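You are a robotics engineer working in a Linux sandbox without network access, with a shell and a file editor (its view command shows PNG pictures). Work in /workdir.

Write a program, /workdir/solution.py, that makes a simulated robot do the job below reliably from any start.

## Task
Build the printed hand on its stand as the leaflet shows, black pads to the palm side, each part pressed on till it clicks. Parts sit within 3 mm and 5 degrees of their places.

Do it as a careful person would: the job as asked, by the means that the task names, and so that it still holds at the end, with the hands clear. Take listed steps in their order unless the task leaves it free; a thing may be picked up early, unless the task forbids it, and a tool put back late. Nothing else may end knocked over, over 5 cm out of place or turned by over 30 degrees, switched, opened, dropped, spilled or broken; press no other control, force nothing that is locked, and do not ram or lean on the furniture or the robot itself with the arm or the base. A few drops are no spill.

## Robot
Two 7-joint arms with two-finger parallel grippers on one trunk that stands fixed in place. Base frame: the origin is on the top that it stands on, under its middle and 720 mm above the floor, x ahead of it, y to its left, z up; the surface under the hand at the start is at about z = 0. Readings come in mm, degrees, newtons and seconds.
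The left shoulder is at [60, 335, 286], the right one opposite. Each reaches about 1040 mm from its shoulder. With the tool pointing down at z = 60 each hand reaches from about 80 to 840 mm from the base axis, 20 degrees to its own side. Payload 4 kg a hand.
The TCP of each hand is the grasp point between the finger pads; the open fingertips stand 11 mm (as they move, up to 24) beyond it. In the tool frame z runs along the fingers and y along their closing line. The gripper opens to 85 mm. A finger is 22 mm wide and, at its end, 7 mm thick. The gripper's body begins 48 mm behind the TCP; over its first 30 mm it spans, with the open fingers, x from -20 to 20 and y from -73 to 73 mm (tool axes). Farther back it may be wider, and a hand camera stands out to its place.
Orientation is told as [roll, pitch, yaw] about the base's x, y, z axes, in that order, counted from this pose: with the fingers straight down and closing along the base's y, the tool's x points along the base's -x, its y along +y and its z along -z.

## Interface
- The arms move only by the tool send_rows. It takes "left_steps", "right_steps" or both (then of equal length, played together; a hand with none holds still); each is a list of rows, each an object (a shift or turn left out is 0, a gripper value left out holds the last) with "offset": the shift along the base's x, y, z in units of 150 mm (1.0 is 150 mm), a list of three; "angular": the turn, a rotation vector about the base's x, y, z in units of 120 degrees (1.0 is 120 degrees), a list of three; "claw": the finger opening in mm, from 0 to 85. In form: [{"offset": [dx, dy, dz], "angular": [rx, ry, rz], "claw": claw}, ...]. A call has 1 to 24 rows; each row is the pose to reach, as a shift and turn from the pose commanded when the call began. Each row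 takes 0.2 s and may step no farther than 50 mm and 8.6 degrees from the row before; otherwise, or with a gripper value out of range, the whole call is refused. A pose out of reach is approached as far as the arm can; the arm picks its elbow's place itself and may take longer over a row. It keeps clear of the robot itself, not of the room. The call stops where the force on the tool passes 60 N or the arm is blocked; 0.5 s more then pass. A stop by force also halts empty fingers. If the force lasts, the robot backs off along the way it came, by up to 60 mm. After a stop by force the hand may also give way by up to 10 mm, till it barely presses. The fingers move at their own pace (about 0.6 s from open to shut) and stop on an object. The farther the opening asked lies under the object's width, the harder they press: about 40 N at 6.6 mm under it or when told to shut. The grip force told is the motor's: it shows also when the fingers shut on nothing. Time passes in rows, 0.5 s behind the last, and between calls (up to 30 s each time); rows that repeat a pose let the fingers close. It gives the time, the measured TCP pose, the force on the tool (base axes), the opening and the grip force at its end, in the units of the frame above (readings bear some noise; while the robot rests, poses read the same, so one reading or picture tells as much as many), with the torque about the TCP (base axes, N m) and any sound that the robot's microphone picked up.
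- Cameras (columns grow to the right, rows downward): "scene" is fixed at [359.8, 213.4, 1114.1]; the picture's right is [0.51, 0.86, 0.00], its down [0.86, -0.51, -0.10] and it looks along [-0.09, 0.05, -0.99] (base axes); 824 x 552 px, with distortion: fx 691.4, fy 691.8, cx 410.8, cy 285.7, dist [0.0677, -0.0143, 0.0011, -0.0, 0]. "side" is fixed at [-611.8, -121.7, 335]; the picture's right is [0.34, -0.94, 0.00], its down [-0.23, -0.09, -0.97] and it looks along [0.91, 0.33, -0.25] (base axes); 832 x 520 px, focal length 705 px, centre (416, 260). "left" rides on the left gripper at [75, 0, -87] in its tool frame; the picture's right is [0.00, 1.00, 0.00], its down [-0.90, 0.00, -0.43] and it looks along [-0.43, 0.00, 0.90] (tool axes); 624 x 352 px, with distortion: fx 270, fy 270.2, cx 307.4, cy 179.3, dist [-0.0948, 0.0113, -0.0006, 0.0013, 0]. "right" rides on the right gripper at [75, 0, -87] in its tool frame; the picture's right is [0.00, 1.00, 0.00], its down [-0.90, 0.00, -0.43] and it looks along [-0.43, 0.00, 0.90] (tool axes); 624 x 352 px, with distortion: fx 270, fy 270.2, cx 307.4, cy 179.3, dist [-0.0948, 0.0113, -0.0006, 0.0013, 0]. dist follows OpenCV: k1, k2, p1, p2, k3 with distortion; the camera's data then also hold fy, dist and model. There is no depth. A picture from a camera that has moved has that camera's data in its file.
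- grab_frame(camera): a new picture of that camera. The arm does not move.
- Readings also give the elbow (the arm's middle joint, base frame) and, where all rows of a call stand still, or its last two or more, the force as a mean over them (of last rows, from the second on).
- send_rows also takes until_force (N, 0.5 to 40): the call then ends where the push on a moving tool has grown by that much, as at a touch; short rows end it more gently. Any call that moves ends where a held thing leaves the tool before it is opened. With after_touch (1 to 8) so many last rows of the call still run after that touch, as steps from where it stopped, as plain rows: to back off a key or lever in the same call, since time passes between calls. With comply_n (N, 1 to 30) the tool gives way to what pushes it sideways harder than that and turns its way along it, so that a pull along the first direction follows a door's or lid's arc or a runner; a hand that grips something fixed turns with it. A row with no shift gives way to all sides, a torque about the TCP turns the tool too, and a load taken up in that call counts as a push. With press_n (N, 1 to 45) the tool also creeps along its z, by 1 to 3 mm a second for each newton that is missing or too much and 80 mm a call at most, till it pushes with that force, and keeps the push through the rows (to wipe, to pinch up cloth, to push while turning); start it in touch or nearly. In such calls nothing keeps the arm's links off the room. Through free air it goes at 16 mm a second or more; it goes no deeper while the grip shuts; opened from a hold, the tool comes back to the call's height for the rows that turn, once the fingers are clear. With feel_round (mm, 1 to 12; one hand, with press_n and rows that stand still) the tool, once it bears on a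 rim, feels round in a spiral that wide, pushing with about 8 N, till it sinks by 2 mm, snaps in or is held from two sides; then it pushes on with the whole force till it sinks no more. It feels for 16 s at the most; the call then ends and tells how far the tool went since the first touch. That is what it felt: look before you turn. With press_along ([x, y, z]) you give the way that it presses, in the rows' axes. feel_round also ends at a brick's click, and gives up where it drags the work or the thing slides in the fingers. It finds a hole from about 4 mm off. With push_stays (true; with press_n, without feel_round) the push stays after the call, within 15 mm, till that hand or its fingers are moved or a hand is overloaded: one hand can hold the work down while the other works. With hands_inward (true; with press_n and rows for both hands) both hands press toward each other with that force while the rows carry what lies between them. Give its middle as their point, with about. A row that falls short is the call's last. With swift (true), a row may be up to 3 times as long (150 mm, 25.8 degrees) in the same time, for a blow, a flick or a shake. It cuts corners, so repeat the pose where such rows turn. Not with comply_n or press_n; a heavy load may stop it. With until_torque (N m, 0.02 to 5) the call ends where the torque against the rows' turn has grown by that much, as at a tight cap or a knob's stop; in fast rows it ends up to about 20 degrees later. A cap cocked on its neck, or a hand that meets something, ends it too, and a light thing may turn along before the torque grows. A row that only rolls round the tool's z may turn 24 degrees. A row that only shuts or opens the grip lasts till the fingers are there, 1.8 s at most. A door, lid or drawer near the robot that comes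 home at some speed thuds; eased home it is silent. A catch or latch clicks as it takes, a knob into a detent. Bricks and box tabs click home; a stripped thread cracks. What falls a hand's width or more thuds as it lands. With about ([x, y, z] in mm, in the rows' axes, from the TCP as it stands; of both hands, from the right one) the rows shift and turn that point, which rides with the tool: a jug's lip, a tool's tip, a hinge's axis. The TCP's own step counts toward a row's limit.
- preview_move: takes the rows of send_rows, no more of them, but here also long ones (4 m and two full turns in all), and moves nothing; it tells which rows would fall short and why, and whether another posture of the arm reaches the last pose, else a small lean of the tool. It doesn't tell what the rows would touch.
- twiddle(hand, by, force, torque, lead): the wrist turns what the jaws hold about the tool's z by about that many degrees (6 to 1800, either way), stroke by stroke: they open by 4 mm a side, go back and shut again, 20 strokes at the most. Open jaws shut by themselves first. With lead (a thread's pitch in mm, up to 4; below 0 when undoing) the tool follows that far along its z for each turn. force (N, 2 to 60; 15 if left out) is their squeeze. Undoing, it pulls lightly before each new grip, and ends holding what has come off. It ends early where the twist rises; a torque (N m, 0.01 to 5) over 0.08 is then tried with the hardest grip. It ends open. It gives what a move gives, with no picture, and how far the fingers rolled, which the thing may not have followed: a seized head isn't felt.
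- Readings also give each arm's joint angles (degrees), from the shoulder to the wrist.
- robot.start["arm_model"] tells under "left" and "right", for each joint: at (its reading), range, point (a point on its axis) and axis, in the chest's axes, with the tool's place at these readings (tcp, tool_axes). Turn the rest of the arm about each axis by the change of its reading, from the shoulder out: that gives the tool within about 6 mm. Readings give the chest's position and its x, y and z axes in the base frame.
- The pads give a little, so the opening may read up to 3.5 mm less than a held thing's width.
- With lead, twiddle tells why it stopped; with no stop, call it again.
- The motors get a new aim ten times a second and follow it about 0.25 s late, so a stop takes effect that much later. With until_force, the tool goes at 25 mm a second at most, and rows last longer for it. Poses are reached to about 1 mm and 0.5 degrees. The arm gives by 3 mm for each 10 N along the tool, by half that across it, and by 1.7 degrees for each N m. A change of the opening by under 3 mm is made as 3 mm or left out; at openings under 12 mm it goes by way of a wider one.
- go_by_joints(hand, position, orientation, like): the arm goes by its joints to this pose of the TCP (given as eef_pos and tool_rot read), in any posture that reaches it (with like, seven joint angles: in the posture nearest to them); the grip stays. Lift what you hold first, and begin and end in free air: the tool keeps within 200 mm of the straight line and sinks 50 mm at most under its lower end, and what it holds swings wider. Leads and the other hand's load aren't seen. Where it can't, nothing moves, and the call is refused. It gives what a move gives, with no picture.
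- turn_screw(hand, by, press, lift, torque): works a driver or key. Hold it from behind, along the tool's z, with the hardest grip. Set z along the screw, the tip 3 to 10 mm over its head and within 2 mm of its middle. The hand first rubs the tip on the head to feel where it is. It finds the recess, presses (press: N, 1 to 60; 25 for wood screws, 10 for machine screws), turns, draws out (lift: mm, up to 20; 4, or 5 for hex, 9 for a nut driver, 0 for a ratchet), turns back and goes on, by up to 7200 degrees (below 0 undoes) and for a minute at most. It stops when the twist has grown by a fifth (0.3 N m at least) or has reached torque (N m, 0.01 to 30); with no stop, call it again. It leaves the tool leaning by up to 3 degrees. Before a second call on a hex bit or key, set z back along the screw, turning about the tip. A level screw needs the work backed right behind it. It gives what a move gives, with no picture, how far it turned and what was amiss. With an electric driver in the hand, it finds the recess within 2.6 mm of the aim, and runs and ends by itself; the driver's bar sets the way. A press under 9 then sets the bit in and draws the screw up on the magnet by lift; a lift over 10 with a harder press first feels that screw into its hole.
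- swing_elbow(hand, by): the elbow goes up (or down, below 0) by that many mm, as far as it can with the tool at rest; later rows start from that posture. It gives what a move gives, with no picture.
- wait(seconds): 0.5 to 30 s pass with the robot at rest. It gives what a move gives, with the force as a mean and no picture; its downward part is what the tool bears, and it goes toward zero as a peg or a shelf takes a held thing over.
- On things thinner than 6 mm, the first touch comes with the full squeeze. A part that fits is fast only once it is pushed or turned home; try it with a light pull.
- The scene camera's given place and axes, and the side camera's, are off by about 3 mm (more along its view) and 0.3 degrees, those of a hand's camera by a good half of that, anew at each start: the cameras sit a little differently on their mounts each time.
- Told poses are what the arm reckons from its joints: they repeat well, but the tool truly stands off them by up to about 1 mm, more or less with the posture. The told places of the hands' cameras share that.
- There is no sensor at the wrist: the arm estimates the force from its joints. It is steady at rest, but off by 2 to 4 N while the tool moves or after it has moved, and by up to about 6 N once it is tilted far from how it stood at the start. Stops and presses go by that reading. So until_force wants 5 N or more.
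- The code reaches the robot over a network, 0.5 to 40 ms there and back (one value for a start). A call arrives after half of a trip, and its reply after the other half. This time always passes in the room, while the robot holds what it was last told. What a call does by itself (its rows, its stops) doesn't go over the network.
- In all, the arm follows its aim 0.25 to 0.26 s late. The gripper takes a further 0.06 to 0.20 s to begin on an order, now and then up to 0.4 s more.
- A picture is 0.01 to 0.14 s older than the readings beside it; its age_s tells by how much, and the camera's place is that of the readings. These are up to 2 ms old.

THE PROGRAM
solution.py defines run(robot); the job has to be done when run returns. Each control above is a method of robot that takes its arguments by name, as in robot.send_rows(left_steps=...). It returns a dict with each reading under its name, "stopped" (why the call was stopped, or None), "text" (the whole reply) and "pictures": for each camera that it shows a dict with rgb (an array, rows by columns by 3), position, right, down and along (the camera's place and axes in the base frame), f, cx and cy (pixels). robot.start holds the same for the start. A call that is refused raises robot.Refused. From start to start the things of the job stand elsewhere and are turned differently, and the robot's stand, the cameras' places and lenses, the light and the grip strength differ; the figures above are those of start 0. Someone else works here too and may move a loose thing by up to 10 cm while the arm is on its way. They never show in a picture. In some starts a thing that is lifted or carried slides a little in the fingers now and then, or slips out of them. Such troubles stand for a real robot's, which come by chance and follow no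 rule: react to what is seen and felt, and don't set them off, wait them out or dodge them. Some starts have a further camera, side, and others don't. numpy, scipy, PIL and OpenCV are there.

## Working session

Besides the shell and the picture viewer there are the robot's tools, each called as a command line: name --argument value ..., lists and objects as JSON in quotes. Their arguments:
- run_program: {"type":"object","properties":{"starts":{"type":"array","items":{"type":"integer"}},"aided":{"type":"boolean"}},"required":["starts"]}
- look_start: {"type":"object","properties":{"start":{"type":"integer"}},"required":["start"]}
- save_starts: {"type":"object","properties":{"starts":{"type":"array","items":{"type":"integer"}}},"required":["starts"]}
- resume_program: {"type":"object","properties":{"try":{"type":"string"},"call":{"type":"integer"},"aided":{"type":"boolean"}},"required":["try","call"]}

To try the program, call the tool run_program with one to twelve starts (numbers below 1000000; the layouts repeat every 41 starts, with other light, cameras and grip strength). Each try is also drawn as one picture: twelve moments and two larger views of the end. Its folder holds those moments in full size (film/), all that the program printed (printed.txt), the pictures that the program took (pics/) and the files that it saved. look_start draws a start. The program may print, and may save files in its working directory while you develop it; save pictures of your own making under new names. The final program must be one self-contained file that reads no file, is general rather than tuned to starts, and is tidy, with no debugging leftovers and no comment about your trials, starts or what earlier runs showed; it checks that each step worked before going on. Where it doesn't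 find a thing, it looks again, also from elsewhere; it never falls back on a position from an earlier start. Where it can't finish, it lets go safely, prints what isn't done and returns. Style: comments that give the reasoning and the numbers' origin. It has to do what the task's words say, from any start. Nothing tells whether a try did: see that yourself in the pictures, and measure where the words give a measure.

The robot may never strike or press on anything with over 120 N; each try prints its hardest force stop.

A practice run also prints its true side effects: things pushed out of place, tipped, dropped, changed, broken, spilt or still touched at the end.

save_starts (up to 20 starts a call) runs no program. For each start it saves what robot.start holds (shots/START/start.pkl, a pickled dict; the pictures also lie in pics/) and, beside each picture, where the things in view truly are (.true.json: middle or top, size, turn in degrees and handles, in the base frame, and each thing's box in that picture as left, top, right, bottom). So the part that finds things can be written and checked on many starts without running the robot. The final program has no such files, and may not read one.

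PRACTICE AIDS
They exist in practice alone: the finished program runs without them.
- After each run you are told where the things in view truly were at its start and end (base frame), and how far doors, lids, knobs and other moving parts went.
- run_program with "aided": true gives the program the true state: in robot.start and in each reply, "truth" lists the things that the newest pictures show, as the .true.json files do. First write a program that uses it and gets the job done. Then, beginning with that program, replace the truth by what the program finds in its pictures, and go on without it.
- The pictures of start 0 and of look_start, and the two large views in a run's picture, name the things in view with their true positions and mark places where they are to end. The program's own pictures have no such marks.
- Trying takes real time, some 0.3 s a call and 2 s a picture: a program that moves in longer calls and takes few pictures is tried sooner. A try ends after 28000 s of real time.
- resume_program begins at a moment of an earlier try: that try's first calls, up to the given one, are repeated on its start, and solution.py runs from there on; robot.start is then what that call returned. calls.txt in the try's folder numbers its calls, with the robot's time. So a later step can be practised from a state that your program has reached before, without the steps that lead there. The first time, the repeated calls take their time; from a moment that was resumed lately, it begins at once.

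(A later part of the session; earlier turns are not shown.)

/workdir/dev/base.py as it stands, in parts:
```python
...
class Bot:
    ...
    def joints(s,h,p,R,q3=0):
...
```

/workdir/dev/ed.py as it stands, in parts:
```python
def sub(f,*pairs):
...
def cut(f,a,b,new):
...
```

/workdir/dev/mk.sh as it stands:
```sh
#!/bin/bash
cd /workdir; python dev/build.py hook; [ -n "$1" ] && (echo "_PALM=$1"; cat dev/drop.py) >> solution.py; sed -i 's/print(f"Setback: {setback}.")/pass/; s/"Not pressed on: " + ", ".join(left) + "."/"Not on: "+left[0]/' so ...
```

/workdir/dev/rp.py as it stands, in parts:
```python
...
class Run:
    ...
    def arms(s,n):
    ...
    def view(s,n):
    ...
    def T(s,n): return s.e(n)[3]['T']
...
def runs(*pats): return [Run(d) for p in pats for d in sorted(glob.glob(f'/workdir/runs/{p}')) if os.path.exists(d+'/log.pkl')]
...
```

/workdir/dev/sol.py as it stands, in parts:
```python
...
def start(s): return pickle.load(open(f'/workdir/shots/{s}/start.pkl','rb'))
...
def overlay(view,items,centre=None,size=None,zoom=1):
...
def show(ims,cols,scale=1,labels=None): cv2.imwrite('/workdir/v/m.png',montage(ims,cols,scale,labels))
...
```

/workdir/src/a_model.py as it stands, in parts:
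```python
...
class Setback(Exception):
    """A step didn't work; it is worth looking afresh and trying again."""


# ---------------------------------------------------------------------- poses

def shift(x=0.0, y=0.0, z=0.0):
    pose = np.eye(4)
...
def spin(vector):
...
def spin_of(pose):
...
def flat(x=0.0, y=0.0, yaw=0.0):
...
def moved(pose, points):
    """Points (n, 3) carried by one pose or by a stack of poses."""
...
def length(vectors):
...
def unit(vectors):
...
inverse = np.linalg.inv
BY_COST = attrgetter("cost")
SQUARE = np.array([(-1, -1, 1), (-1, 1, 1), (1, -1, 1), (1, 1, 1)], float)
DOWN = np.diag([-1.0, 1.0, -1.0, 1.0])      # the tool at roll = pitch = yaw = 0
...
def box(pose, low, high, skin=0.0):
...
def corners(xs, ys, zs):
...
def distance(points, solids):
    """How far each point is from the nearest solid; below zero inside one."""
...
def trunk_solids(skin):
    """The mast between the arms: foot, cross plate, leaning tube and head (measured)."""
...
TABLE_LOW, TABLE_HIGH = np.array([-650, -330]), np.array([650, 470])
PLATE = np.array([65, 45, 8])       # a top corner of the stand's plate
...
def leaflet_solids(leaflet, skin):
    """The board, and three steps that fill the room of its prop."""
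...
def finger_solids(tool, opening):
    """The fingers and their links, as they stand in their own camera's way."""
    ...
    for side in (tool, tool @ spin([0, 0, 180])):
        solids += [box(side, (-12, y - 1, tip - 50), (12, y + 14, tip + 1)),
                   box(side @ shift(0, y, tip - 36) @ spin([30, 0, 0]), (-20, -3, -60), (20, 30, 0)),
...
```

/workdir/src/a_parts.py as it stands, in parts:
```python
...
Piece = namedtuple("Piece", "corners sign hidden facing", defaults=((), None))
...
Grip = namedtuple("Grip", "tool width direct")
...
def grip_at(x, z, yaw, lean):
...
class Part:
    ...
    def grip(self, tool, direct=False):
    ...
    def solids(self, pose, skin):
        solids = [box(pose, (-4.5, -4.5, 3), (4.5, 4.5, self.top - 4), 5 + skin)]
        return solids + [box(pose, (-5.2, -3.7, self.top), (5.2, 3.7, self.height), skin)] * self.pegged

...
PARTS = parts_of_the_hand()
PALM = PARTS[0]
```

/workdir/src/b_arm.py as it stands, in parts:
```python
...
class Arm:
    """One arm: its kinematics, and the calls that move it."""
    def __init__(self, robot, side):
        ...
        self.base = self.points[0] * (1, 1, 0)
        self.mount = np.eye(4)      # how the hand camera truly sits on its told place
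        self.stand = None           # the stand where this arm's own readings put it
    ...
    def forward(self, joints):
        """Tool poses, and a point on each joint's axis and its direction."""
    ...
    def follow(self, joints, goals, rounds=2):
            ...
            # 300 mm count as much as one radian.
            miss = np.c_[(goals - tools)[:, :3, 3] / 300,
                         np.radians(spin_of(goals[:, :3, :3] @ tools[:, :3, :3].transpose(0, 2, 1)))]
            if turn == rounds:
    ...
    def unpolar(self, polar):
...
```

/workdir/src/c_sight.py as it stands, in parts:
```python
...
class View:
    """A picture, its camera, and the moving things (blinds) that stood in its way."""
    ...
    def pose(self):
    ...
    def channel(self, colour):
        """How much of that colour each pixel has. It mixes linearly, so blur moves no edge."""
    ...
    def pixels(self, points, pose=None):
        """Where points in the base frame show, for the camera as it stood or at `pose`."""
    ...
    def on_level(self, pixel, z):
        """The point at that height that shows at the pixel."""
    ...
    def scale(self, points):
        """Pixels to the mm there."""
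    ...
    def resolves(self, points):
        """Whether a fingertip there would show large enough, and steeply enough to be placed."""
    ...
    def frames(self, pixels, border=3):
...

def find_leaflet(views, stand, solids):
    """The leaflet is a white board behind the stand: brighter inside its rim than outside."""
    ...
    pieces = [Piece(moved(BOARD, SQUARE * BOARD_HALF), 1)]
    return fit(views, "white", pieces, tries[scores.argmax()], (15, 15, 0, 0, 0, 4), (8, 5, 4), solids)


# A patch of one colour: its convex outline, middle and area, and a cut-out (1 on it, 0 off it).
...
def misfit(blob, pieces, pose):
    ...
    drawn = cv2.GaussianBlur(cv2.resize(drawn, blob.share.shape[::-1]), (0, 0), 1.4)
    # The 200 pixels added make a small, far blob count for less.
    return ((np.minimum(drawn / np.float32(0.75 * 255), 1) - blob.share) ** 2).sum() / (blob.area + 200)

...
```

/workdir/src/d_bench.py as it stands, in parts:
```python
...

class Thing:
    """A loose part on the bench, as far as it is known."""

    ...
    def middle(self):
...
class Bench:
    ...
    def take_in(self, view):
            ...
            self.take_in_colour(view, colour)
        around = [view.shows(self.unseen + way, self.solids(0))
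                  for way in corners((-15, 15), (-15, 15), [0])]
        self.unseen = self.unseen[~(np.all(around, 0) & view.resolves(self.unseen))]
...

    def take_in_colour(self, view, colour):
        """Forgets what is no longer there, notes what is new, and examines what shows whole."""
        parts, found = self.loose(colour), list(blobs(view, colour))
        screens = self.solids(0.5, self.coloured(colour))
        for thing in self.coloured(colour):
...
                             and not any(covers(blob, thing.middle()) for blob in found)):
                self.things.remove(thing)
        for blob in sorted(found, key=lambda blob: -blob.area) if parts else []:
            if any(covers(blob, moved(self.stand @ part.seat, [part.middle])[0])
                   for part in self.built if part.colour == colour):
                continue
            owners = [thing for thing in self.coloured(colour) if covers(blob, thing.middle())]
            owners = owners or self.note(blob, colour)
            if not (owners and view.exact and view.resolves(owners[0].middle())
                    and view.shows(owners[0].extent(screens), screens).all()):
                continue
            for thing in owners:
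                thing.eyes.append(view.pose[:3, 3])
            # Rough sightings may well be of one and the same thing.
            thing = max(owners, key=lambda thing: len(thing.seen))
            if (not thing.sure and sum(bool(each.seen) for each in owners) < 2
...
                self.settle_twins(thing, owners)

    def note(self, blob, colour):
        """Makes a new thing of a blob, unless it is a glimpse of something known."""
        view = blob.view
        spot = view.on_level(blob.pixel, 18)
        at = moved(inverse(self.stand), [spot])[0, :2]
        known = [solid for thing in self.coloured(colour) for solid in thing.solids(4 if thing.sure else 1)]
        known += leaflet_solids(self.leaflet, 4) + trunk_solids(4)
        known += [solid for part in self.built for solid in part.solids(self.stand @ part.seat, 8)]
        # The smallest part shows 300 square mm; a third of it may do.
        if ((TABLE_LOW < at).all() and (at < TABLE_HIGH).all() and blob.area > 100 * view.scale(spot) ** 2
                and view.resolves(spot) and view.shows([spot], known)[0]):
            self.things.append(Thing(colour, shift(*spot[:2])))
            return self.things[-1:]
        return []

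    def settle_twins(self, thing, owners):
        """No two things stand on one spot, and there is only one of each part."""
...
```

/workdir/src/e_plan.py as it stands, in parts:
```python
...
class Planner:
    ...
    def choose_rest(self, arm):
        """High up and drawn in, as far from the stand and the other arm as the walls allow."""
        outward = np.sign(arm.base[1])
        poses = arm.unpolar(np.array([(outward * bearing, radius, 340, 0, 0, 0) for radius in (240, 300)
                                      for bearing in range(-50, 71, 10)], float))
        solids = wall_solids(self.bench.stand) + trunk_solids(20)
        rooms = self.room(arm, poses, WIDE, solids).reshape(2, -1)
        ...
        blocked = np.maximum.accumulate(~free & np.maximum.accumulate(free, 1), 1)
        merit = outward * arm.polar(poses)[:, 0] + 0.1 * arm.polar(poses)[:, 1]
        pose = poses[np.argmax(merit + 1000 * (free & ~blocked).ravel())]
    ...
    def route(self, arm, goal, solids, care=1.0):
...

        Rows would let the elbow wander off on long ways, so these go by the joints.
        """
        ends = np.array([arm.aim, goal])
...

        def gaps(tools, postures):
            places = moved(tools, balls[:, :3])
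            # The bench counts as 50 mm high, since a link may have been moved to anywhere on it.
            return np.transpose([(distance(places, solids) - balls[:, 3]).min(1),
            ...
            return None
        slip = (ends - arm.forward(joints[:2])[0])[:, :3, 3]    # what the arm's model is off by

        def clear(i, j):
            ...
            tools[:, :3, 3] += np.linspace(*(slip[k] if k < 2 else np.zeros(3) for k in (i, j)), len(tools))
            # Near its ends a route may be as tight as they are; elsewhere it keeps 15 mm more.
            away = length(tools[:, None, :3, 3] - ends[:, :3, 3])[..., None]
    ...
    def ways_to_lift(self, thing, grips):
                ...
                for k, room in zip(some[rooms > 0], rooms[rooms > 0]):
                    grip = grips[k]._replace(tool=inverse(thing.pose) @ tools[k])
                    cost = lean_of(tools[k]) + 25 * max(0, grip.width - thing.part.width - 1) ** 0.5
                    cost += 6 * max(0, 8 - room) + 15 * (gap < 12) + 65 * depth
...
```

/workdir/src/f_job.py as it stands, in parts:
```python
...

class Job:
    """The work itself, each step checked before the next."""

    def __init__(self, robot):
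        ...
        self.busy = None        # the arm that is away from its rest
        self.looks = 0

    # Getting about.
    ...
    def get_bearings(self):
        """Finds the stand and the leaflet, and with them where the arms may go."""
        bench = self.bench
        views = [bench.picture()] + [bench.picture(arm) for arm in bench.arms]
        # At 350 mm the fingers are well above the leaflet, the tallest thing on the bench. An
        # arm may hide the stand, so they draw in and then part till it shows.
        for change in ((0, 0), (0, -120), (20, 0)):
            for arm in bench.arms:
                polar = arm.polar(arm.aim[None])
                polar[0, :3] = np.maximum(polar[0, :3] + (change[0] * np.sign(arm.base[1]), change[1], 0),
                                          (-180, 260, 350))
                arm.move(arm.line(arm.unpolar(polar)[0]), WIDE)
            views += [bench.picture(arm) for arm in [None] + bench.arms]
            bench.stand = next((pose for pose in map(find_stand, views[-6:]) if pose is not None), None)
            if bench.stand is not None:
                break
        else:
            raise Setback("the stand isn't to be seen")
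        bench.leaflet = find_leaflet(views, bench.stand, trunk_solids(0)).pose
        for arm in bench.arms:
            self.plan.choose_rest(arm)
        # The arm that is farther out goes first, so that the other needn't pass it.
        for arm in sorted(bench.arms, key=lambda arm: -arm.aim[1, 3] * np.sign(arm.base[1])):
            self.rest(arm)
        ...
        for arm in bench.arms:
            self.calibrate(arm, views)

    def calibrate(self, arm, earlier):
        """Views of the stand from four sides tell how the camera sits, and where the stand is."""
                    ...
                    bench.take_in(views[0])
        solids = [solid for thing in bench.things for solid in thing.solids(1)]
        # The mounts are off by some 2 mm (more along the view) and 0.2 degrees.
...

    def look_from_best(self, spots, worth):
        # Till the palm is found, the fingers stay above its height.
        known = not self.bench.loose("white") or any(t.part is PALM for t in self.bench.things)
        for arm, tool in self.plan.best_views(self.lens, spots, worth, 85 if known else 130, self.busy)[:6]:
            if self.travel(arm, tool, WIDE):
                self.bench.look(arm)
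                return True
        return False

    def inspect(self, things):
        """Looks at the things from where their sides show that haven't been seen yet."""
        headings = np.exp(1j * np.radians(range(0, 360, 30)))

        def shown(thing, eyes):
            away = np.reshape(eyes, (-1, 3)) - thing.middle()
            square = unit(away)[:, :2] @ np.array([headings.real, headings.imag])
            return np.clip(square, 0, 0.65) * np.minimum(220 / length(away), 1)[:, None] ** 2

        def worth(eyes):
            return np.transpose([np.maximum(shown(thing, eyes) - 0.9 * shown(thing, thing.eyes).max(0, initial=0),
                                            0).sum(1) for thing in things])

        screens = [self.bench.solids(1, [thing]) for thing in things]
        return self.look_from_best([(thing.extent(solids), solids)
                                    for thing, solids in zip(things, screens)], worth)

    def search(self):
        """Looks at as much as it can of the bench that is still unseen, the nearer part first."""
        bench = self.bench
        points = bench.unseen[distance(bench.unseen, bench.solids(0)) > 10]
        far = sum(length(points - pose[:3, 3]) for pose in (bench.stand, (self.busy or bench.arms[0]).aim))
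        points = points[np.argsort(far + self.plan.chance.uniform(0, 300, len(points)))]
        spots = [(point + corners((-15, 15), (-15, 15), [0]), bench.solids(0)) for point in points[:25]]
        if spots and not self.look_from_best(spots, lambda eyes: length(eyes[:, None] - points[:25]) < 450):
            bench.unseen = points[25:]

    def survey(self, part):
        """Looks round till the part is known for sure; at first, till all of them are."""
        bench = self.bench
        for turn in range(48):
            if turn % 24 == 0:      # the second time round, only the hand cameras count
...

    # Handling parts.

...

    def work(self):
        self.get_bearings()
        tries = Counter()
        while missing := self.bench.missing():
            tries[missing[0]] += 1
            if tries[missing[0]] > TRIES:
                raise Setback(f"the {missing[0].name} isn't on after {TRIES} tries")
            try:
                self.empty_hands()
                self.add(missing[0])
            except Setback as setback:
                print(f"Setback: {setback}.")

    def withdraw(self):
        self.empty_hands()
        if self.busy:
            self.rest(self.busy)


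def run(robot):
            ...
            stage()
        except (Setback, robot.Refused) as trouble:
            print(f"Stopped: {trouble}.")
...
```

run_program --starts '[13,15,18,19]' --aided true

```text
start 13: the program ran to its end; ended at 493 s after 153 calls; force stops 0; side effects: none; picture: runs/017_start13/film.png
truly, at the start (base frame, mm): white palm middle [153.0, -190.0, 47.0], turned -58.0 degrees; long yellow link middle [429.0, -548.0, 21.0], turned 7.0 degrees; long green link middle [91.0, -46.0, 25.0], turned -134.0 degrees; long blue link middle [394.0, -492.0, 26.0], turned -2.0 degrees; long orange link middle [470.0, -280.0, 24.0], turned 14.0 degrees; red thumb link middle [371.0, -358.0, 22.0], turned -68.0 degrees; short yellow link middle [285.0, -130.0, 16.0], turned -178.0 degrees; short green link middle [590.0, -429.0, 18.0], turned -11.0 degrees; short blue link middle [364.0, -434.0, 19.0], turned -149.0 degrees; short orange link middle [564.0, -519.0, 18.0], turned -56.0 degrees; red thumb tip middle [495.0, -483.0, 15.0], turned 117.0 degrees; yellow fingertip middle [480.0, -388.0, 12.0], turned 57.0 degrees; green fingertip middle [390.0, -204.0, 13.0], turned -75.0 degrees; blue fingertip middle [303.0, -387.0, 13.0], turned -86.0 degrees; orange fingertip middle [209.0, 129.0, 13.0], turned 120.0 degrees; leaflet middle [481.0, -40.0, 133.0], turned -36.0 degrees
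truly, at the end (base frame, mm): white palm middle [174.0, -191.0, 56.0], turned -50.0 degrees; long yellow link middle [429.0, -548.0, 21.0], turned 7.0 degrees; long green link middle [91.0, -46.0, 25.0], turned -134.0 degrees; long blue link middle [394.0, -492.0, 26.0], turned -2.0 degrees; long orange link middle [470.0, -280.0, 24.0], turned 14.0 degrees; red thumb link middle [371.0, -358.0, 22.0], turned -68.0 degrees; short yellow link middle [285.0, -130.0, 16.0], turned -178.0 degrees; short green link middle [590.0, -429.0, 18.0], turned -11.0 degrees; short blue link middle [364.0, -434.0, 19.0], turned -149.0 degrees; short orange link middle [564.0, -519.0, 18.0], turned -56.0 degrees; red thumb tip middle [495.0, -483.0, 15.0], turned 117.0 degrees; yellow fingertip middle [480.0, -388.0, 12.0], turned 57.0 degrees; green fingertip middle [390.0, -204.0, 13.0], turned -75.0 degrees; blue fingertip middle [303.0, -387.0, 13.0], turned -86.0 degrees; orange fingertip middle [209.0, 129.0, 13.0], turned 120.0 degrees; leaflet middle [481.0, -40.0, 133.0], turned -36.0 degrees
CRASH RuntimeError(Setback("the palm isn't to be found"))
built 0 clock 492.6 real 567 cpu 136

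start 15: the program ran to its end; ended at 397 s after 149 calls; force stops 0; side effects: none; picture: runs/017_start15/film.png
truly, at the start (base frame, mm): white palm middle [372.0, 261.0, 47.0], turned -88.0 degrees; long yellow link middle [388.0, -286.0, 21.0], turned -172.0 degrees; long green link middle [380.0, -190.0, 25.0], turned -3.0 degrees; long blue link middle [276.0, -344.0, 26.0], turned -100.0 degrees; long orange link middle [305.0, -493.0, 24.0], turned -157.0 degrees; red thumb link middle [231.0, -41.0, 22.0], turned -176.0 degrees; short yellow link middle [117.0, 252.0, 16.0], turned 86.0 degrees; short green link middle [345.0, -379.0, 18.0], turned 17.0 degrees; short blue link middle [130.0, -236.0, 19.0], turned -169.0 degrees; short orange link middle [213.0, -328.0, 18.0], turned 174.0 degrees; red thumb tip middle [177.0, -402.0, 15.0], turned 31.0 degrees; yellow fingertip middle [379.0, -132.0, 12.0], turned 152.0 degrees; green fingertip middle [256.0, -247.0, 13.0], turned 84.0 degrees; blue fingertip middle [180.0, -61.0, 13.0], turned 55.0 degrees; orange fingertip middle [377.0, -327.0, 13.0], turned 153.0 degrees; leaflet middle [532.0, -41.0, 133.0], turned -96.0 degrees
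truly, at the end (base frame, mm): white palm middle [388.0, -127.0, 29.0], turned -108.0 degrees; long yellow link middle [388.0, -286.0, 21.0], turned -172.0 degrees; long green link middle [405.0, -218.0, 25.0], turned 3.0 degrees; long blue link middle [276.0, -344.0, 26.0], turned -100.0 degrees; long orange link middle [305.0, -493.0, 24.0], turned -157.0 degrees; red thumb link middle [231.0, -41.0, 22.0], turned -176.0 degrees; short yellow link middle [117.0, 252.0, 16.0], turned 86.0 degrees; short green link middle [345.0, -379.0, 18.0], turned 17.0 degrees; short blue link middle [130.0, -236.0, 19.0], turned -169.0 degrees; short orange link middle [213.0, -328.0, 18.0], turned 174.0 degrees; red thumb tip middle [177.0, -402.0, 15.0], turned 31.0 degrees; yellow fingertip middle [416.0, -120.0, 12.0], turned 157.0 degrees; green fingertip middle [256.0, -247.0, 13.0], turned 84.0 degrees; blue fingertip middle [180.0, -61.0, 13.0], turned 55.0 degrees; orange fingertip middle [377.0, -327.0, 13.0], turned 153.0 degrees
CRASH RuntimeError(Setback("the palm isn't to be found"))
built 0 clock 397.1 real 464 cpu 83

start 18: the program ran to its end; ended at 433 s after 174 calls; force stops 0; side effects: none; picture: runs/017_start18/film.png
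truly, at the start (base frame, mm): white palm middle [212.0, 613.0, 47.0], turned -165.0 degrees; long yellow link middle [397.0, -152.0, 21.0], turned 48.0 degrees; long green link middle [242.0, 475.0, 25.0], turned -180.0 degrees; long blue link middle [185.0, -210.0, 26.0], turned -78.0 degrees; long orange link middle [281.0, 58.0, 24.0], turned 67.0 degrees; red thumb link middle [64.0, 505.0, 22.0], turned 80.0 degrees; short yellow link middle [234.0, 714.0, 16.0], turned -6.0 degrees; short green link middle [203.0, -25.0, 18.0], turned 169.0 degrees; short blue link middle [181.0, 158.0, 19.0], turned 122.0 degrees; short orange link middle [193.0, 18.0, 18.0], turned -73.0 degrees; red thumb tip middle [234.0, -183.0, 15.0], turned 135.0 degrees; yellow fingertip middle [145.0, -10.0, 12.0], turned 125.0 degrees; green fingertip middle [239.0, 370.0, 13.0], turned 178.0 degrees; blue fingertip middle [340.0, 367.0, 13.0], turned 24.0 degrees; orange fingertip middle [111.0, 232.0, 13.0], turned 105.0 degrees; leaflet middle [514.0, 282.0, 133.0], turned -86.0 degrees
truly, at the end (base frame, mm): white palm middle [409.0, 461.0, 41.0], turned -91.0 degrees; long yellow link middle [397.0, -152.0, 21.0], turned 48.0 degrees; long green link middle [242.0, 475.0, 25.0], turned -180.0 degrees; long blue link middle [185.0, -210.0, 26.0], turned -78.0 degrees; long orange link middle [281.0, 58.0, 24.0], turned 67.0 degrees; red thumb link middle [64.0, 505.0, 22.0], turned 80.0 degrees; short yellow link middle [234.0, 714.0, 16.0], turned -6.0 degrees; short green link middle [203.0, -25.0, 18.0], turned 169.0 degrees; short blue link middle [181.0, 158.0, 19.0], turned 122.0 degrees; short orange link middle [193.0, 18.0, 18.0], turned -73.0 degrees; red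 thumb tip middle [234.0, -183.0, 15.0], turned 135.0 degrees; yellow fingertip middle [145.0, -10.0, 12.0], turned 125.0 degrees; green fingertip middle [239.0, 370.0, 13.0], turned 178.0 degrees; blue fingertip middle [340.0, 367.0, 13.0], turned 24.0 degrees; orange fingertip middle [111.0, 232.0, 13.0], turned 105.0 degrees
CRASH RuntimeError(Setback("the palm isn't to be found"))
built 0 clock 433.2 real 503 cpu 89

start 19: the program ran to its end; ended at 360 s after 131 calls; force stops 0; side effects: none; picture: runs/017_start19/film.png
truly, at the start (base frame, mm): white palm middle [264.0, 251.0, 47.0], turned -6.0 degrees; long yellow link middle [279.0, 196.0, 21.0], turned 46.0 degrees; long green link middle [200.0, 23.0, 25.0], turned -138.0 degrees; long blue link middle [273.0, 104.0, 26.0], turned -97.0 degrees; long orange link middle [134.0, -413.0, 24.0], turned 169.0 degrees; red thumb link middle [353.0, 99.0, 22.0], turned 57.0 degrees; short yellow link middle [10.0, 265.0, 16.0], turned -161.0 degrees; short green link middle [217.0, -238.0, 18.0], turned 41.0 degrees; short blue link middle [79.0, -37.0, 19.0], turned 97.0 degrees; short orange link middle [124.0, -125.0, 18.0], turned 138.0 degrees; red thumb tip middle [217.0, -32.0, 15.0], turned -140.0 degrees; yellow fingertip middle [293.0, -146.0, 12.0], turned -92.0 degrees; green fingertip middle [261.0, 320.0, 13.0], turned 3.0 degrees; blue fingertip middle [26.0, 173.0, 13.0], turned 24.0 degrees; orange fingertip middle [141.0, 175.0, 13.0], turned 60.0 degrees; leaflet middle [505.0, 105.0, 133.0], turned -97.0 degrees
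truly, at the end (base frame, mm): white palm middle [217.0, 86.0, 73.0], turned -90.0 degrees; long yellow link middle [279.0, 196.0, 21.0], turned 46.0 degrees; long green link middle [167.0, -20.0, 25.0], turned -150.0 degrees; long blue link middle [273.0, 104.0, 26.0], turned -97.0 degrees; long orange link middle [134.0, -413.0, 24.0], turned 169.0 degrees; red thumb link middle [353.0, 99.0, 22.0], turned 57.0 degrees; short yellow link middle [10.0, 265.0, 16.0], turned -161.0 degrees; short green link middle [217.0, -238.0, 18.0], turned 41.0 degrees; short blue link middle [79.0, -37.0, 19.0], turned 97.0 degrees; short orange link middle [124.0, -125.0, 18.0], turned 138.0 degrees; red thumb tip middle [217.0, -32.0, 15.0], turned -140.0 degrees; yellow fingertip middle [328.0, -64.0, 12.0], turned -94.0 degrees; green fingertip middle [261.0, 320.0, 13.0], turned 3.0 degrees; blue fingertip middle [26.0, 173.0, 13.0], turned 24.0 degrees; orange fingertip middle [141.0, 175.0, 13.0], turned 60.0 degrees; leaflet middle [505.0, 105.0, 133.0], turned -97.0 degrees
CRASH RuntimeError('enough')
built 1 clock 359.9 real 388 cpu 52
```

```bash
cd /workdir && export OMP_NUM_THREADS=1 OPENBLAS_NUM_THREADS=1; cat >> dev/fake.py <<'E'
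_touch=Arm.touch
Arm.touch=lambda a,goal,force,step=5:_touch(a,shift(z=12)@goal if (force,step)==(6,5) else goal,force,step)
E
(python dev/why.py $(seq 0 40) > v/why.txt 2>&1 &); cat > dev/t1.py <<'E'
from rp import *
ims=[]
for r in runs('017*'):
    c=[]; d=int([l for l in open(r.dir+'/out.txt') if 'DROPPED' in l][0].split()[0][1:])
    for n in r.file:
        if n<=d: continue
        v=r.view(n); t=r.T(n)['white palm']; m=np.array([t['centre']])
        if v.shows(m)[0] and v.frames(v.pixels(m),50)[0]: c.append((v.scale(m[0]),n,cv2.resize(overlay(v,[],m[0],int(190*v.scale(m[0])),1),(300,300))))
        if r.name[-2:]=='19' and n>d+8: break
    c=c[:1]+sorted(c[1:],key=lambda x:-x[0]); print(r.name,[l for l in open(r.dir+'/out.txt') if 'DROPPED' in l],t); ims+=[x[2] for x in (c*3)[:3]]
show(ims[:9],3)
E
cd dev; python t1.py
```

```text
017_13 ['[68 189] DROPPED palm [ 215.8 -234.6  146.3]\n'] {'name': 'white palm', 'centre': [174.0, -191.0, 56.0], 'size': [122.0, 26.0, 94.0], 'yaw': -50.0, 'tilt': 66, 'foot_top_z': [-19.0, 131.0]}
017_15 ['[73 191] DROPPED palm [312.1 -99.  164. ]\n'] {'name': 'white palm', 'centre': [388.0, -127.0, 29.0], 'size': [122.0, 26.0, 94.0], 'yaw': -108.0, 'tilt': 68, 'foot_top_z': [0.0, 59.0]}
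017_18 ['[106 266] DROPPED palm [265.5 579.3 188.4]\n'] {'name': 'white palm', 'centre': [409.0, 461.0, 41.0], 'size': [122.0, 26.0, 94.0], 'yaw': -91.0, 'tilt': 148, 'foot_top_z': [-6.0, 88.0]}
017_19 ['[109 312] DROPPED palm [245.1 234.9 142.1]\n'] {'name': 'white palm', 'centre': [299.0, 227.0, 47.0], 'size': [122.0, 26.0, 94.0], 'yaw': -25.0, 'tilt': 0, 'foot_top_z': [0.0, 94.0]}
```

View /workdir/v/m.png

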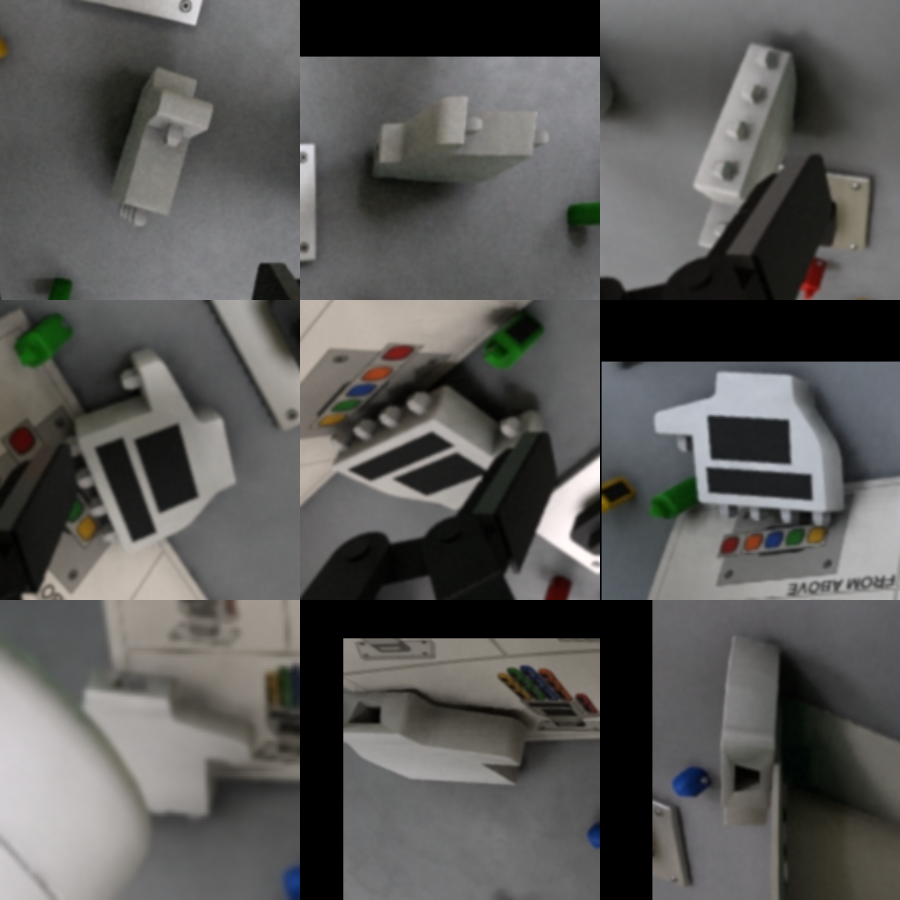

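```bash
cd /workdir && export OMP_NUM_THREADS=1 OPENBLAS_NUM_THREADS=1; python - <<'E'
import sys; sys.path.insert(0,'dev')
from ed import *
sub('src/a_model.py','''trying again."""
''','''trying again."""


class DeadEnd(Exception):
    """Trying again won't help."""
''')
cut('src/f_job.py','    def work(self):','    def withdraw','''    def work(self):
        bench = self.bench
        self.get_bearings()
        tries = Counter()
        while bench.missing():
            part = bench.missing()[0]
            tries[part] += 1
            if tries[part] > TRIES:
                raise DeadEnd(f"the {part.name} isn't on after {TRIES} tries")
            try:
                self.empty_hands()
                if any(arm.stand is None for arm in bench.arms):
                    self.get_ready()
                self.add(part)
            except Setback as setback:
                print(f"Setback: {setback}.")

''')
sub('src/f_job.py',"except (Setback, robot.Refused)","except (Setback, DeadEnd, robot.Refused)",
'''raise Setback("the stand isn't to be seen")''','''raise DeadEnd("the stand isn't to be seen")''',
'''        bench = self.bench
        views = [bench.picture()] + [bench.picture(arm) for arm in bench.arms]
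''','''        bench, views = self.bench, self.overviews
        views += [bench.picture(arm) for arm in [None] + bench.arms]
''',
"        self.looks = 0\n","        self.overviews = []     # the first, wide pictures\n        self.looks = 0\n",
'''        for change in ((0, 0), (0, -120), (20, 0)):
            for arm in bench.arms:
                polar = arm.polar(arm.aim[None])
                polar[0, :3] = np.maximum(polar[0, :3] + (change[0] * np.sign(arm.base[1]), change[1], 0),
                                          (-180, 260, 350))
''','''        for turn, draw in ((0, 0), (0, 120), (20, 0)):
            for arm in bench.arms:
                polar = arm.polar(arm.aim[None])
                polar[0, :2] += turn * arm.outward, -draw
                polar[0, 1:3] = np.maximum(polar[0, 1:3], (260, 350))
''',
'''            bench.stand = next((pose for pose in map(find_stand, views[-6:]) if pose is not None), None)
''','''            found = (pose for pose in map(find_stand, views[-6:]) if pose is not None)
            bench.stand = next(found, None)
''',
"find_leaflet(views, bench.stand, trunk_solids(0)).pose","find_leaflet(views, bench.stand)",
'''        # The arm that is farther out goes first''','''
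    def get_ready(self):
        """Takes the arms out of the fixed camera's view, and then calibrates their own."""
        bench, views = self.bench, self.overviews
        # The arm that is farther out goes first''',
"-arm.aim[1, 3] * np.sign(arm.base[1])","-arm.aim[1, 3] * arm.outward",
'''            self.calibrate(arm, views)
''','''            if arm.stand is None:
                self.calibrate(arm)
''')
cut('src/f_job.py','    def calibrate(self','        solids = [solid for thing in bench.things','''    def calibrate(self, arm):
        """Views of the stand from four sides tell how the camera sits, and where the stand is."""
        bench, views = self.bench, []
        sides = np.array([bench.stand @ flat(yaw=yaw) for yaw in range(0, 360, 90)])
        sides = sides[np.argsort(arm.polar(sides @ DOWN)[:, 3])]    # the wrist turns one way
        # Where the hand can't be right over the stand, it gets as near to that as it can.
        shifts = itertools.product((0, -30, 30, -70), (0, -35, 35), (0, 40), (0, -25, 25, -45, 45))
        shifts = np.array([flat(yaw=yaw) @ shift(x + 10, y, z)
                           for x, y, z, yaw in sorted(shifts, key=lambda each: np.abs(each).sum())])
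        # The first, high view makes sure of what stands round about before the hand goes low.
        for side, height in zip(sides[[0, 0, 1, 2, 3]], (300, 85, 125, 85, 125)):
            tools = side @ shifts @ shift(z=height) @ DOWN
            tools = tools[self.plan.room_to_look(arm, tools) > 12]
            if any(self.travel(arm, tool, WIDE) for tool in tools[:3]):
                views.append(bench.picture(arm))
                if len(views) == 1:
                    self.overviews += views
                    bench.leaflet = find_leaflet(self.overviews, bench.stand)
                    bench.take_in(views[0])
        if len(views) < 3:
            raise Setback(f"the {arm.side} hand can't get round the stand")
''')
cut('src/f_job.py','    def look_from_best(','    # Handling parts.','''    def look_from_best(self, spots, worth):
        # Till the palm is found, the fingers stay above its height.
        lowest = 130 if self.bench.loose("white") and not self.bench.coloured("white") else 85
        for arm, tool in self.plan.best_views(self.lens, spots, worth, lowest, self.busy)[:6]:
            if self.travel(arm, tool, WIDE):
                self.bench.look(arm)
                return True
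        return False

    def inspect(self, things):
        """Looks at the things from where their sides show that haven't been seen yet."""
        headings = np.exp(1j * np.radians(range(0, 360, 30)))

        def shown(thing, eyes):
            """How well each side shows; beyond 220 mm a pad gets too small in the picture."""
            away = np.reshape(eyes, (-1, 3)) - thing.middle()
            square = unit(away)[:, :2] @ np.array([headings.real, headings.imag])
            return np.clip(square, 0, 0.65) * np.minimum(220 / length(away), 1)[:, None] ** 2

        def worth(eyes):
            news = [shown(thing, eyes) - 0.9 * shown(thing, thing.eyes).max(0, initial=0)
                    for thing in things]
            return np.maximum(news, 0).sum(2).T

        screens = [self.bench.solids(1, [thing]) for thing in things]
        return self.look_from_best([(thing.extent(solids), solids)
                                    for thing, solids in zip(things, screens)], worth)

    def search(self):
        """Looks at as much as it can of the bench that is still unseen, the nearer part first."""
        bench, solids = self.bench, self.bench.solids(0)
        points = bench.unseen[distance(bench.unseen, solids) > 10]
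        hand = (self.busy or bench.arms[0]).aim
        far = length(points - bench.stand[:3, 3]) + length(points - hand[:3, 3])
        points = points[np.argsort(far + self.plan.chance.uniform(0, 300, len(points)))]
        near, others = points[:25], points[25:]
        if len(near) and not self.look_from_best([(point + PATCH, solids) for point in near],
                                                 lambda eyes: length(eyes[:, None] - near) < 450):
            bench.unseen = others

    def survey(self, part):
        """Looks round till the part is known for sure; at first, till all of them are."""
        bench = self.bench
        for turn in range(5 * ROUND):
            if turn % ROUND == 0:
                bench.unseen = bench.grid(40, 15, 20)
            # Every other round starts afresh, from what the fixed camera shows.
            if turn % (2 * ROUND) == 0:
                if turn:
                    bench.things = [thing for thing in bench.things if thing.colour != part.colour]
                bench.look()
            wanted = PARTS if self.looks < ROUND and not bench.built else [part]
            colours = {each.colour for each in wanted if not bench.find(each)}
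            if not colours:
                return bench.find(part)
            self.looks += 1
            doubtful = [thing for thing in bench.things
                        if not thing.sure and thing.colour in colours and len(thing.eyes) < 12]
            # Now and then it searches even so, lest a stubborn doubt take up all the looks.
            if not (doubtful and turn % 8 < 7 and self.inspect(doubtful)):
                self.search()
        raise DeadEnd(f"the {part.name} isn't to be found")

''')
sub('src/f_job.py',"\n\nclass Job:","ROUND = 24      # so many looks with the hand cameras cover the whole bench\n\n\nclass Job:")
sub('src/d_bench.py','''        around = [view.shows(self.unseen + way, self.solids(0))
                  for way in corners((-15, 15), (-15, 15), [0])]''','''        around = [view.shows(self.unseen + way, self.solids(0)) for way in PATCH]''',
"\nclass Thing:","\nPATCH = SQUARE * (15, 15, 0)    # as much of the bench as a part covers\n\n\nclass Thing:")
sub('src/b_arm.py',"        self.mount = np.eye(4) ","        self.outward = np.sign(self.base[1])\n        self.mount = np.eye(4) ")
sub('src/e_plan.py','''        outward = np.sign(arm.base[1])
        poses = arm.unpolar(np.array([(outward * bearing, radius, 340, 0, 0, 0) for radius in (240, 300)
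                                      for bearing in range(-50, 71, 10)], float))
''','''        polar = np.array([(arm.outward * bearing, radius, 340.0, 0, 0, 0)
                          for radius in (240, 300) for bearing in range(-50, 71, 10)])
        poses = arm.unpolar(polar)
''',"merit = outward * arm.polar(poses)[:, 0] + 0.1 * arm.polar(poses)[:, 1]","merit = arm.outward * polar[:, 0] + 0.1 * polar[:, 1]")
sub('src/c_sight.py',"def find_leaflet(views, stand, solids):","def find_leaflet(views, stand):",'''(8, 5, 4), solids)
''','''(8, 5, 4),
               trunk_solids(0)).pose
''')
E
awk 'length>100 {print FILENAME":"FNR": "$0}' src/*.py | sed 's/^src.//'; cut -c1-110 v/why.txt | awk '$3!=15 || /!/'; wc -l v/why.txt
```

```text
a_model.py:206:                    box(side @ shift(0, y, tip - 36) @ spin([30, 0, 0]), (-20, -3, -60), (20, 30, 0)),
a_parts.py:55:         marks = [Piece(corners((-5.6, 5.6), (-9.3, -10), (4, self.top - (4 if self.pegged else 8.5))),
a_parts.py:83:         return solids + [box(pose, (-5.2, -3.7, self.top), (5.2, 3.7, self.height), skin)] * self.pegged
a_parts.py:109:         return [Grip(grip_at(x, self.TOP - 13, yaw, lean if yaw == 0 else -lean), self.width, x == 0)
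a_parts.py:124:     """All parts by the leaflet's steps (its step 1 is the stand), the lower ones of a step first."""
b_arm.py:61:                          np.radians(spin_of(goals[:, :3, :3] @ tools[:, :3, :3].transpose(0, 2, 1)))]
b_arm.py:76:         axes = Rotation.from_euler("z", -bearing[:, None], degrees=True).as_matrix() @ poses[:, :3, :3]
c_sight.py:193:     image = cv2.GaussianBlur(np.log(sample(view.channel("white"), view.pixels(level)) + 15), (0, 0), 0.8)
c_sight.py:203:             sides = np.exp(-((np.abs(patch @ out) - half) / 2) ** 2) * (np.abs(patch @ along) < span - 2)
c_sight.py:205:             score -= cv2.filter2D(np.tanh(slopes @ out / 0.02), -1, sides * np.sign(patch @ out) / sides.sum())
c_sight.py:237:         inner, outer = (view.pixels(moved(tries @ BOARD, border * BOARD_HALF + mm * np.trunc(border)))
c_sight.py:294:     return ((np.minimum(drawn / np.float32(0.75 * 255), 1) - blob.share) ** 2).sum() / (blob.area + 200)
c_sight.py:333:     return sorted((Guess(each.missed, PALM, each.pose, np.array([each.missed])) for each in fits), key=BY_COST)
d_bench.py:145:             if not parts or (view.shows(thing.extent(screens), screens).all() and view.resolves(thing.middle())
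d_bench.py:162:                     and thing.identify(blob, lambda seen: guess_part(parts, seen, self.stand), 0.15)):
d_bench.py:170:         known = [solid for thing in self.coloured(colour) for solid in thing.solids(4 if thing.sure else 1)]
d_bench.py:174:         if ((TABLE_LOW < at).all() and (at < TABLE_HIGH).all() and blob.area > 100 * view.scale(spot) ** 2
e_plan.py:74:             room[free] = np.minimum(room[free], self.hand_room(backed_off(tools[free], mm), opening, solids))
e_plan.py:79:                 room[free] = np.where(good, np.minimum(room[free], self.link_room(arm, joints, solids)), -1)
e_plan.py:112:         good &= (self.hand_room(poses, arm.opening, solids) > 3) & (self.link_room(arm, joints, solids) > 0)
e_plan.py:135:             tools[:, :3, 3] += np.linspace(*(slip[k] if k < 2 else np.zeros(3) for k in (i, j)), len(tools))
e_plan.py:138:             return (gaps(tools, postures) > np.minimum((at_ends + 0.1 * care * away).min(1), (15 * care, 6, 5 * care))).all()
e_plan.py:172:         points = [arm.polar(np.array([*backed_off(ends, 50), *backed_off(ends, 110), *self.trails[arm.side]]))]
e_plan.py:239:         depths = [raised(plain), raised(plain, PLATE[2] + 2), raised(backed_off(plain, 7), PLATE[2] + 2)]
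e_plan.py:250:                     ways.append(Way(cost, arm, grip._replace(direct=grip.direct and not depth), opening))
f_job.py:13:         self.lens = {arm: View(robot.start["pictures"][arm.side], finger_solids(arm.pose, WIDE), arm)
f_job.py:107:         best = fit(views, "white", STAND, bench.stand, (8, 8, 0.7, 0.1, 0.1, 2), (16, 9, 5, 3, 2, 2),
f_job.py:291:             if self.plan.can_carry(thing, way, backed_off(pose @ way.grip.tool)) and self.lift(thing, way):
f_job.py:297:         """One go at the part: presses it on, or else moves it, or what is in its way, to that end."""
2 v/why.txt
```

```bash
cd /workdir && export OMP_NUM_THREADS=1 OPENBLAS_NUM_THREADS=1; python - <<'E'
import sys; sys.path.insert(0,'dev')
from ed import *
sub('src/a_model.py','''        solids += [box(side, (-12, y - 1''','''        link = side @ shift(0, y, tip - 36) @ spin([30, 0, 0])
        solids += [box(side, (-12, y - 1''',"box(side @ shift(0, y, tip - 36) @ spin([30, 0, 0]), (-20","box(link, (-20")
sub('src/a_parts.py','''        marks = [Piece(corners((-5.6, 5.6), (-9.3, -10), (4, self.top - (4 if self.pegged else 8.5))),
                       -1, facing=(0, -1, 0))]''','''        pad = corners((-5.6, 5.6), (-9.3, -10), (4, self.top - (4 if self.pegged else 8.5)))
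        marks = [Piece(pad, -1, facing=(0, -1, 0))]''',
'''        solids = [box(pose, (-4.5, -4.5, 3), (4.5, 4.5, self.top - 4), 5 + skin)]
        return solids + [box(pose, (-5.2, -3.7, self.top), (5.2, 3.7, self.height), skin)] * self.pegged''',
'''        body = box(pose, (-4.5, -4.5, 3), (4.5, 4.5, self.top - 4), 5 + skin)
        peg = box(pose, (-5.2, -3.7, self.top), (5.2, 3.7, self.height), skin)
        return [body, peg] if self.pegged else [body]''',
'''        return [Grip(grip_at(x, self.TOP - 13, yaw, lean if yaw == 0 else -lean), self.width, x == 0)
                for x, lean in ways for yaw in (0, 180)]''','''        return [Grip(grip_at(x, self.TOP - 13, 0, lean) @ flat(yaw=yaw), self.width, x == 0)
                for x, lean in ways for yaw in (0, 180)]''',
"All parts by the leaflet's steps (its step 1 is the stand), the lower ones of a step first.","All parts by the leaflet's steps (step 1 is the stand); within a step, the lowest first.")
sub('src/b_arm.py','''            miss = np.c_[(goals - tools)[:, :3, 3] / 300,
                         np.radians(spin_of(goals[:, :3, :3] @ tools[:, :3, :3].transpose(0, 2, 1)))]''',
'''            turns = spin_of(goals[:, :3, :3] @ tools[:, :3, :3].transpose(0, 2, 1))
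            miss = np.c_[(goals - tools)[:, :3, 3] / 300, np.radians(turns)]''',
'''        axes = Rotation.from_euler("z", -bearing[:, None], degrees=True).as_matrix() @ poses[:, :3, :3]''',
'''        back = Rotation.from_euler("z", -bearing[:, None], degrees=True)
        axes = back.as_matrix() @ poses[:, :3, :3]''')
sub('src/c_sight.py','''    image = cv2.GaussianBlur(np.log(sample(view.channel("white"), view.pixels(level)) + 15), (0, 0), 0.8)
''','''    image = sample(view.channel("white"), view.pixels(level))      # as seen from straight above
    image = cv2.GaussianBlur(np.log(image + 15), (0, 0), 0.8)
''',
'''            sides = np.exp(-((np.abs(patch @ out) - half) / 2) ** 2) * (np.abs(patch @ along) < span - 2)
''','''            sides = np.exp(-((np.abs(patch @ out) - half) / 2) ** 2)
            sides *= np.abs(patch @ along) < span - 2
            sides *= np.sign(patch @ out) / sides.sum()
''',"-1, sides * np.sign(patch @ out) / sides.sum())","-1, sides)",
'''    # The 200 pixels added make a small, far blob count for less.
    return ((np.minimum(drawn / np.float32(0.75 * 255), 1) - blob.share) ** 2).sum() / (blob.area + 200)''',
'''    share = np.minimum(drawn / np.float32(0.75 * 255), 1)
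    # The 200 pixels added make a small, far blob count for less.
    return ((share - blob.share) ** 2).sum() / (blob.area + 200)''',
'''    return sorted((Guess(each.missed, PALM, each.pose, np.array([each.missed])) for each in fits), key=BY_COST)''',
'''    guesses = [Guess(each.missed, PALM, each.pose, np.array([each.missed])) for each in fits]
    return sorted(guesses, key=BY_COST)''')
cut('src/d_bench.py','    def take_in_colour(','    def settle_twins','''    def take_in_colour(self, view, colour):
        """Forgets what is no longer there, notes what is new, and examines what shows whole."""
        parts, found = self.loose(colour), list(blobs(view, colour))
        screens = self.solids(0.5, self.coloured(colour))

        def in_sight(thing):
            return view.resolves(thing.middle()) and view.shows(thing.extent(screens), screens).all()

        for thing in self.coloured(colour):
            there = any(covers(blob, thing.middle()) for blob in found)
            if not parts or (not there and in_sight(thing)):
                self.things.remove(thing)
        for blob in sorted(found, key=lambda blob: -blob.area) if parts else []:
            if any(covers(blob, moved(self.stand @ part.seat, [part.middle])[0])
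                   for part in self.built if part.colour == colour):
                continue
            owners = [thing for thing in self.coloured(colour) if covers(blob, thing.middle())]
            owners = owners or self.note(blob, colour)
            if not (owners and view.exact and in_sight(owners[0])):
                continue
            for thing in owners:
                thing.eyes.append(view.pose[:3, 3])
            # Rough sightings may well be of one and the same thing; two examined ones are not.
            thing = max(owners, key=lambda thing: len(thing.seen))
            if thing.sure or sum(bool(each.seen) for each in owners) > 1:
                continue
            if thing.identify(blob, lambda seen: guess_part(parts, seen, self.stand), 0.15):
                self.settle_twins(thing, owners)

    def note(self, blob, colour):
        """Makes a new thing of a blob, unless it is a glimpse of something known."""
        view = blob.view
        spot = view.on_level(blob.pixel, 18)
        at = moved(inverse(self.stand), [spot])[0, :2]
        known = leaflet_solids(self.leaflet, 4) + trunk_solids(4)
        for thing in self.coloured(colour):
            known += thing.solids(4 if thing.sure else 1)
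        for part in self.built:
            known += part.solids(self.stand @ part.seat, 8)
        # The smallest part shows 300 square mm; a third of it may do.
        if (blob.area > 100 * view.scale(spot) ** 2 and ((TABLE_LOW < at) & (at < TABLE_HIGH)).all()
                and view.resolves(spot) and view.shows([spot], known)[0]):
            self.things.append(Thing(colour, shift(*spot[:2])))
            return self.things[-1:]
        return []

''')
sub('src/d_bench.py',"            return view.resolves(thing.middle()) and view.shows(thing.extent(screens), screens).all()",
"            return (view.resolves(thing.middle())\n                    and view.shows(thing.extent(screens), screens).all())")
sub('src/e_plan.py',"            room[free] = np.minimum(room[free], self.hand_room(backed_off(tools[free], mm), opening, solids))",
"            hand = self.hand_room(backed_off(tools[free], mm), opening, solids)\n            room[free] = np.minimum(room[free], hand)",
"                room[free] = np.where(good, np.minimum(room[free], self.link_room(arm, joints, solids)), -1)",
"                links = np.where(good, self.link_room(arm, joints, solids), -1)\n                room[free] = np.minimum(room[free], links)",
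"        good &= (self.hand_room(poses, arm.opening, solids) > 3) & (self.link_room(arm, joints, solids) > 0)",
"        good &= self.hand_room(poses, arm.opening, solids) > 3\n        good &= self.link_room(arm, joints, solids) > 0",
"        slip = (ends - arm.forward(joints[:2])[0])[:, :3, 3]    # what the arm's model is off by\n",
"        errors = np.zeros((len(poses), 3))      # of the arm's model, known only at the ends\n        errors[:2] = (ends - arm.forward(joints[:2])[0])[:, :3, 3]\n",
"np.linspace(*(slip[k] if k < 2 else np.zeros(3) for k in (i, j)), len(tools))","np.linspace(errors[i], errors[j], len(tools))",
"            return (gaps(tools, postures) > np.minimum((at_ends + 0.1 * care * away).min(1), (15 * care, 6, 5 * care))).all()",
"            needed = np.minimum((at_ends + 0.1 * care * away).min(1), (15 * care, 6, 5 * care))\n            return (gaps(tools, postures) > needed).all()",
"elsewhere it keeps 15 mm more.","elsewhere it keeps 15 mm off.",
'''        Rows would let the elbow wander off on long ways, so these go by the joints.
''','''        Rows would let the elbow wander off on long ways, so these go by the joints. Where no
        roomy route is found, it looks for a tighter one (less `care`) among more waypoints.
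''',
'''        def gaps(tools, postures):
''','''        def gaps(tools, postures):
            """The room round the hand, under it, and round the arm."""
''',
"        points = [arm.polar(np.array([*backed_off(ends, 50), *backed_off(ends, 110), *self.trails[arm.side]]))]",
"        poses = [*backed_off(ends, 50), *backed_off(ends, 110), *self.trails[arm.side]]\n        points = [arm.polar(np.array(poses))]",
"        depths = [raised(plain), raised(plain, PLATE[2] + 2), raised(backed_off(plain, 7), PLATE[2] + 2)]",
"        depths = [raised(plain)] + [raised(backed_off(plain, mm), PLATE[2] + 2) for mm in (0, 7)]",
"                    grip = grips[k]._replace(tool=inverse(thing.pose) @ tools[k])\n","                    grip = Grip(inverse(thing.pose) @ tools[k], grips[k].width,\n                                grips[k].direct and not depth)\n",
"grip._replace(direct=grip.direct and not depth), opening","grip, opening")
sub('src/f_job.py','View(robot.start["pictures"][arm.side], finger_solids(arm.pose, WIDE), arm)\n                     for','View(robot.start["pictures"][arm.side]) for',
'''(8, 8, 0.7, 0.1, 0.1, 2), (16, 9, 5, 3, 2, 2),
                   solids,''','''(8, 8, 0.7, 0.1, 0.1, 2),
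                   (16, 9, 5, 3, 2, 2), solids,''',
"            if self.plan.can_carry(thing, way, backed_off(pose @ way.grip.tool)) and","            goal = backed_off(pose @ way.grip.tool)\n            if self.plan.can_carry(thing, way, goal) and",
"One go at the part: presses it on, or else moves it, or what is in its way, to that end.","One go at the part: presses it on, or first moves it or what is in its way.")
E
awk 'length>100 {print FILENAME":"FNR": "$0}' src/*.py; python -m pyflakes solution.py 2>&1 | head -3; dev/mk.sh; sleep 400;  cut -c1-110 v/why.txt | awk '$3!=15 || /!/'; wc -l v/why.txt
```

```text
src/c_sight.py:240:         inner, outer = (view.pixels(moved(tries @ BOARD, border * BOARD_HALF + mm * np.trunc(border)))
python3.13: No module named pyflakes
1919 lines
26 built 15 t=710 J103 cpu=54 l> r15> l15> ls> r15s> l45> l58> l! l! l! r15s> l>
40 v/why.txt
```

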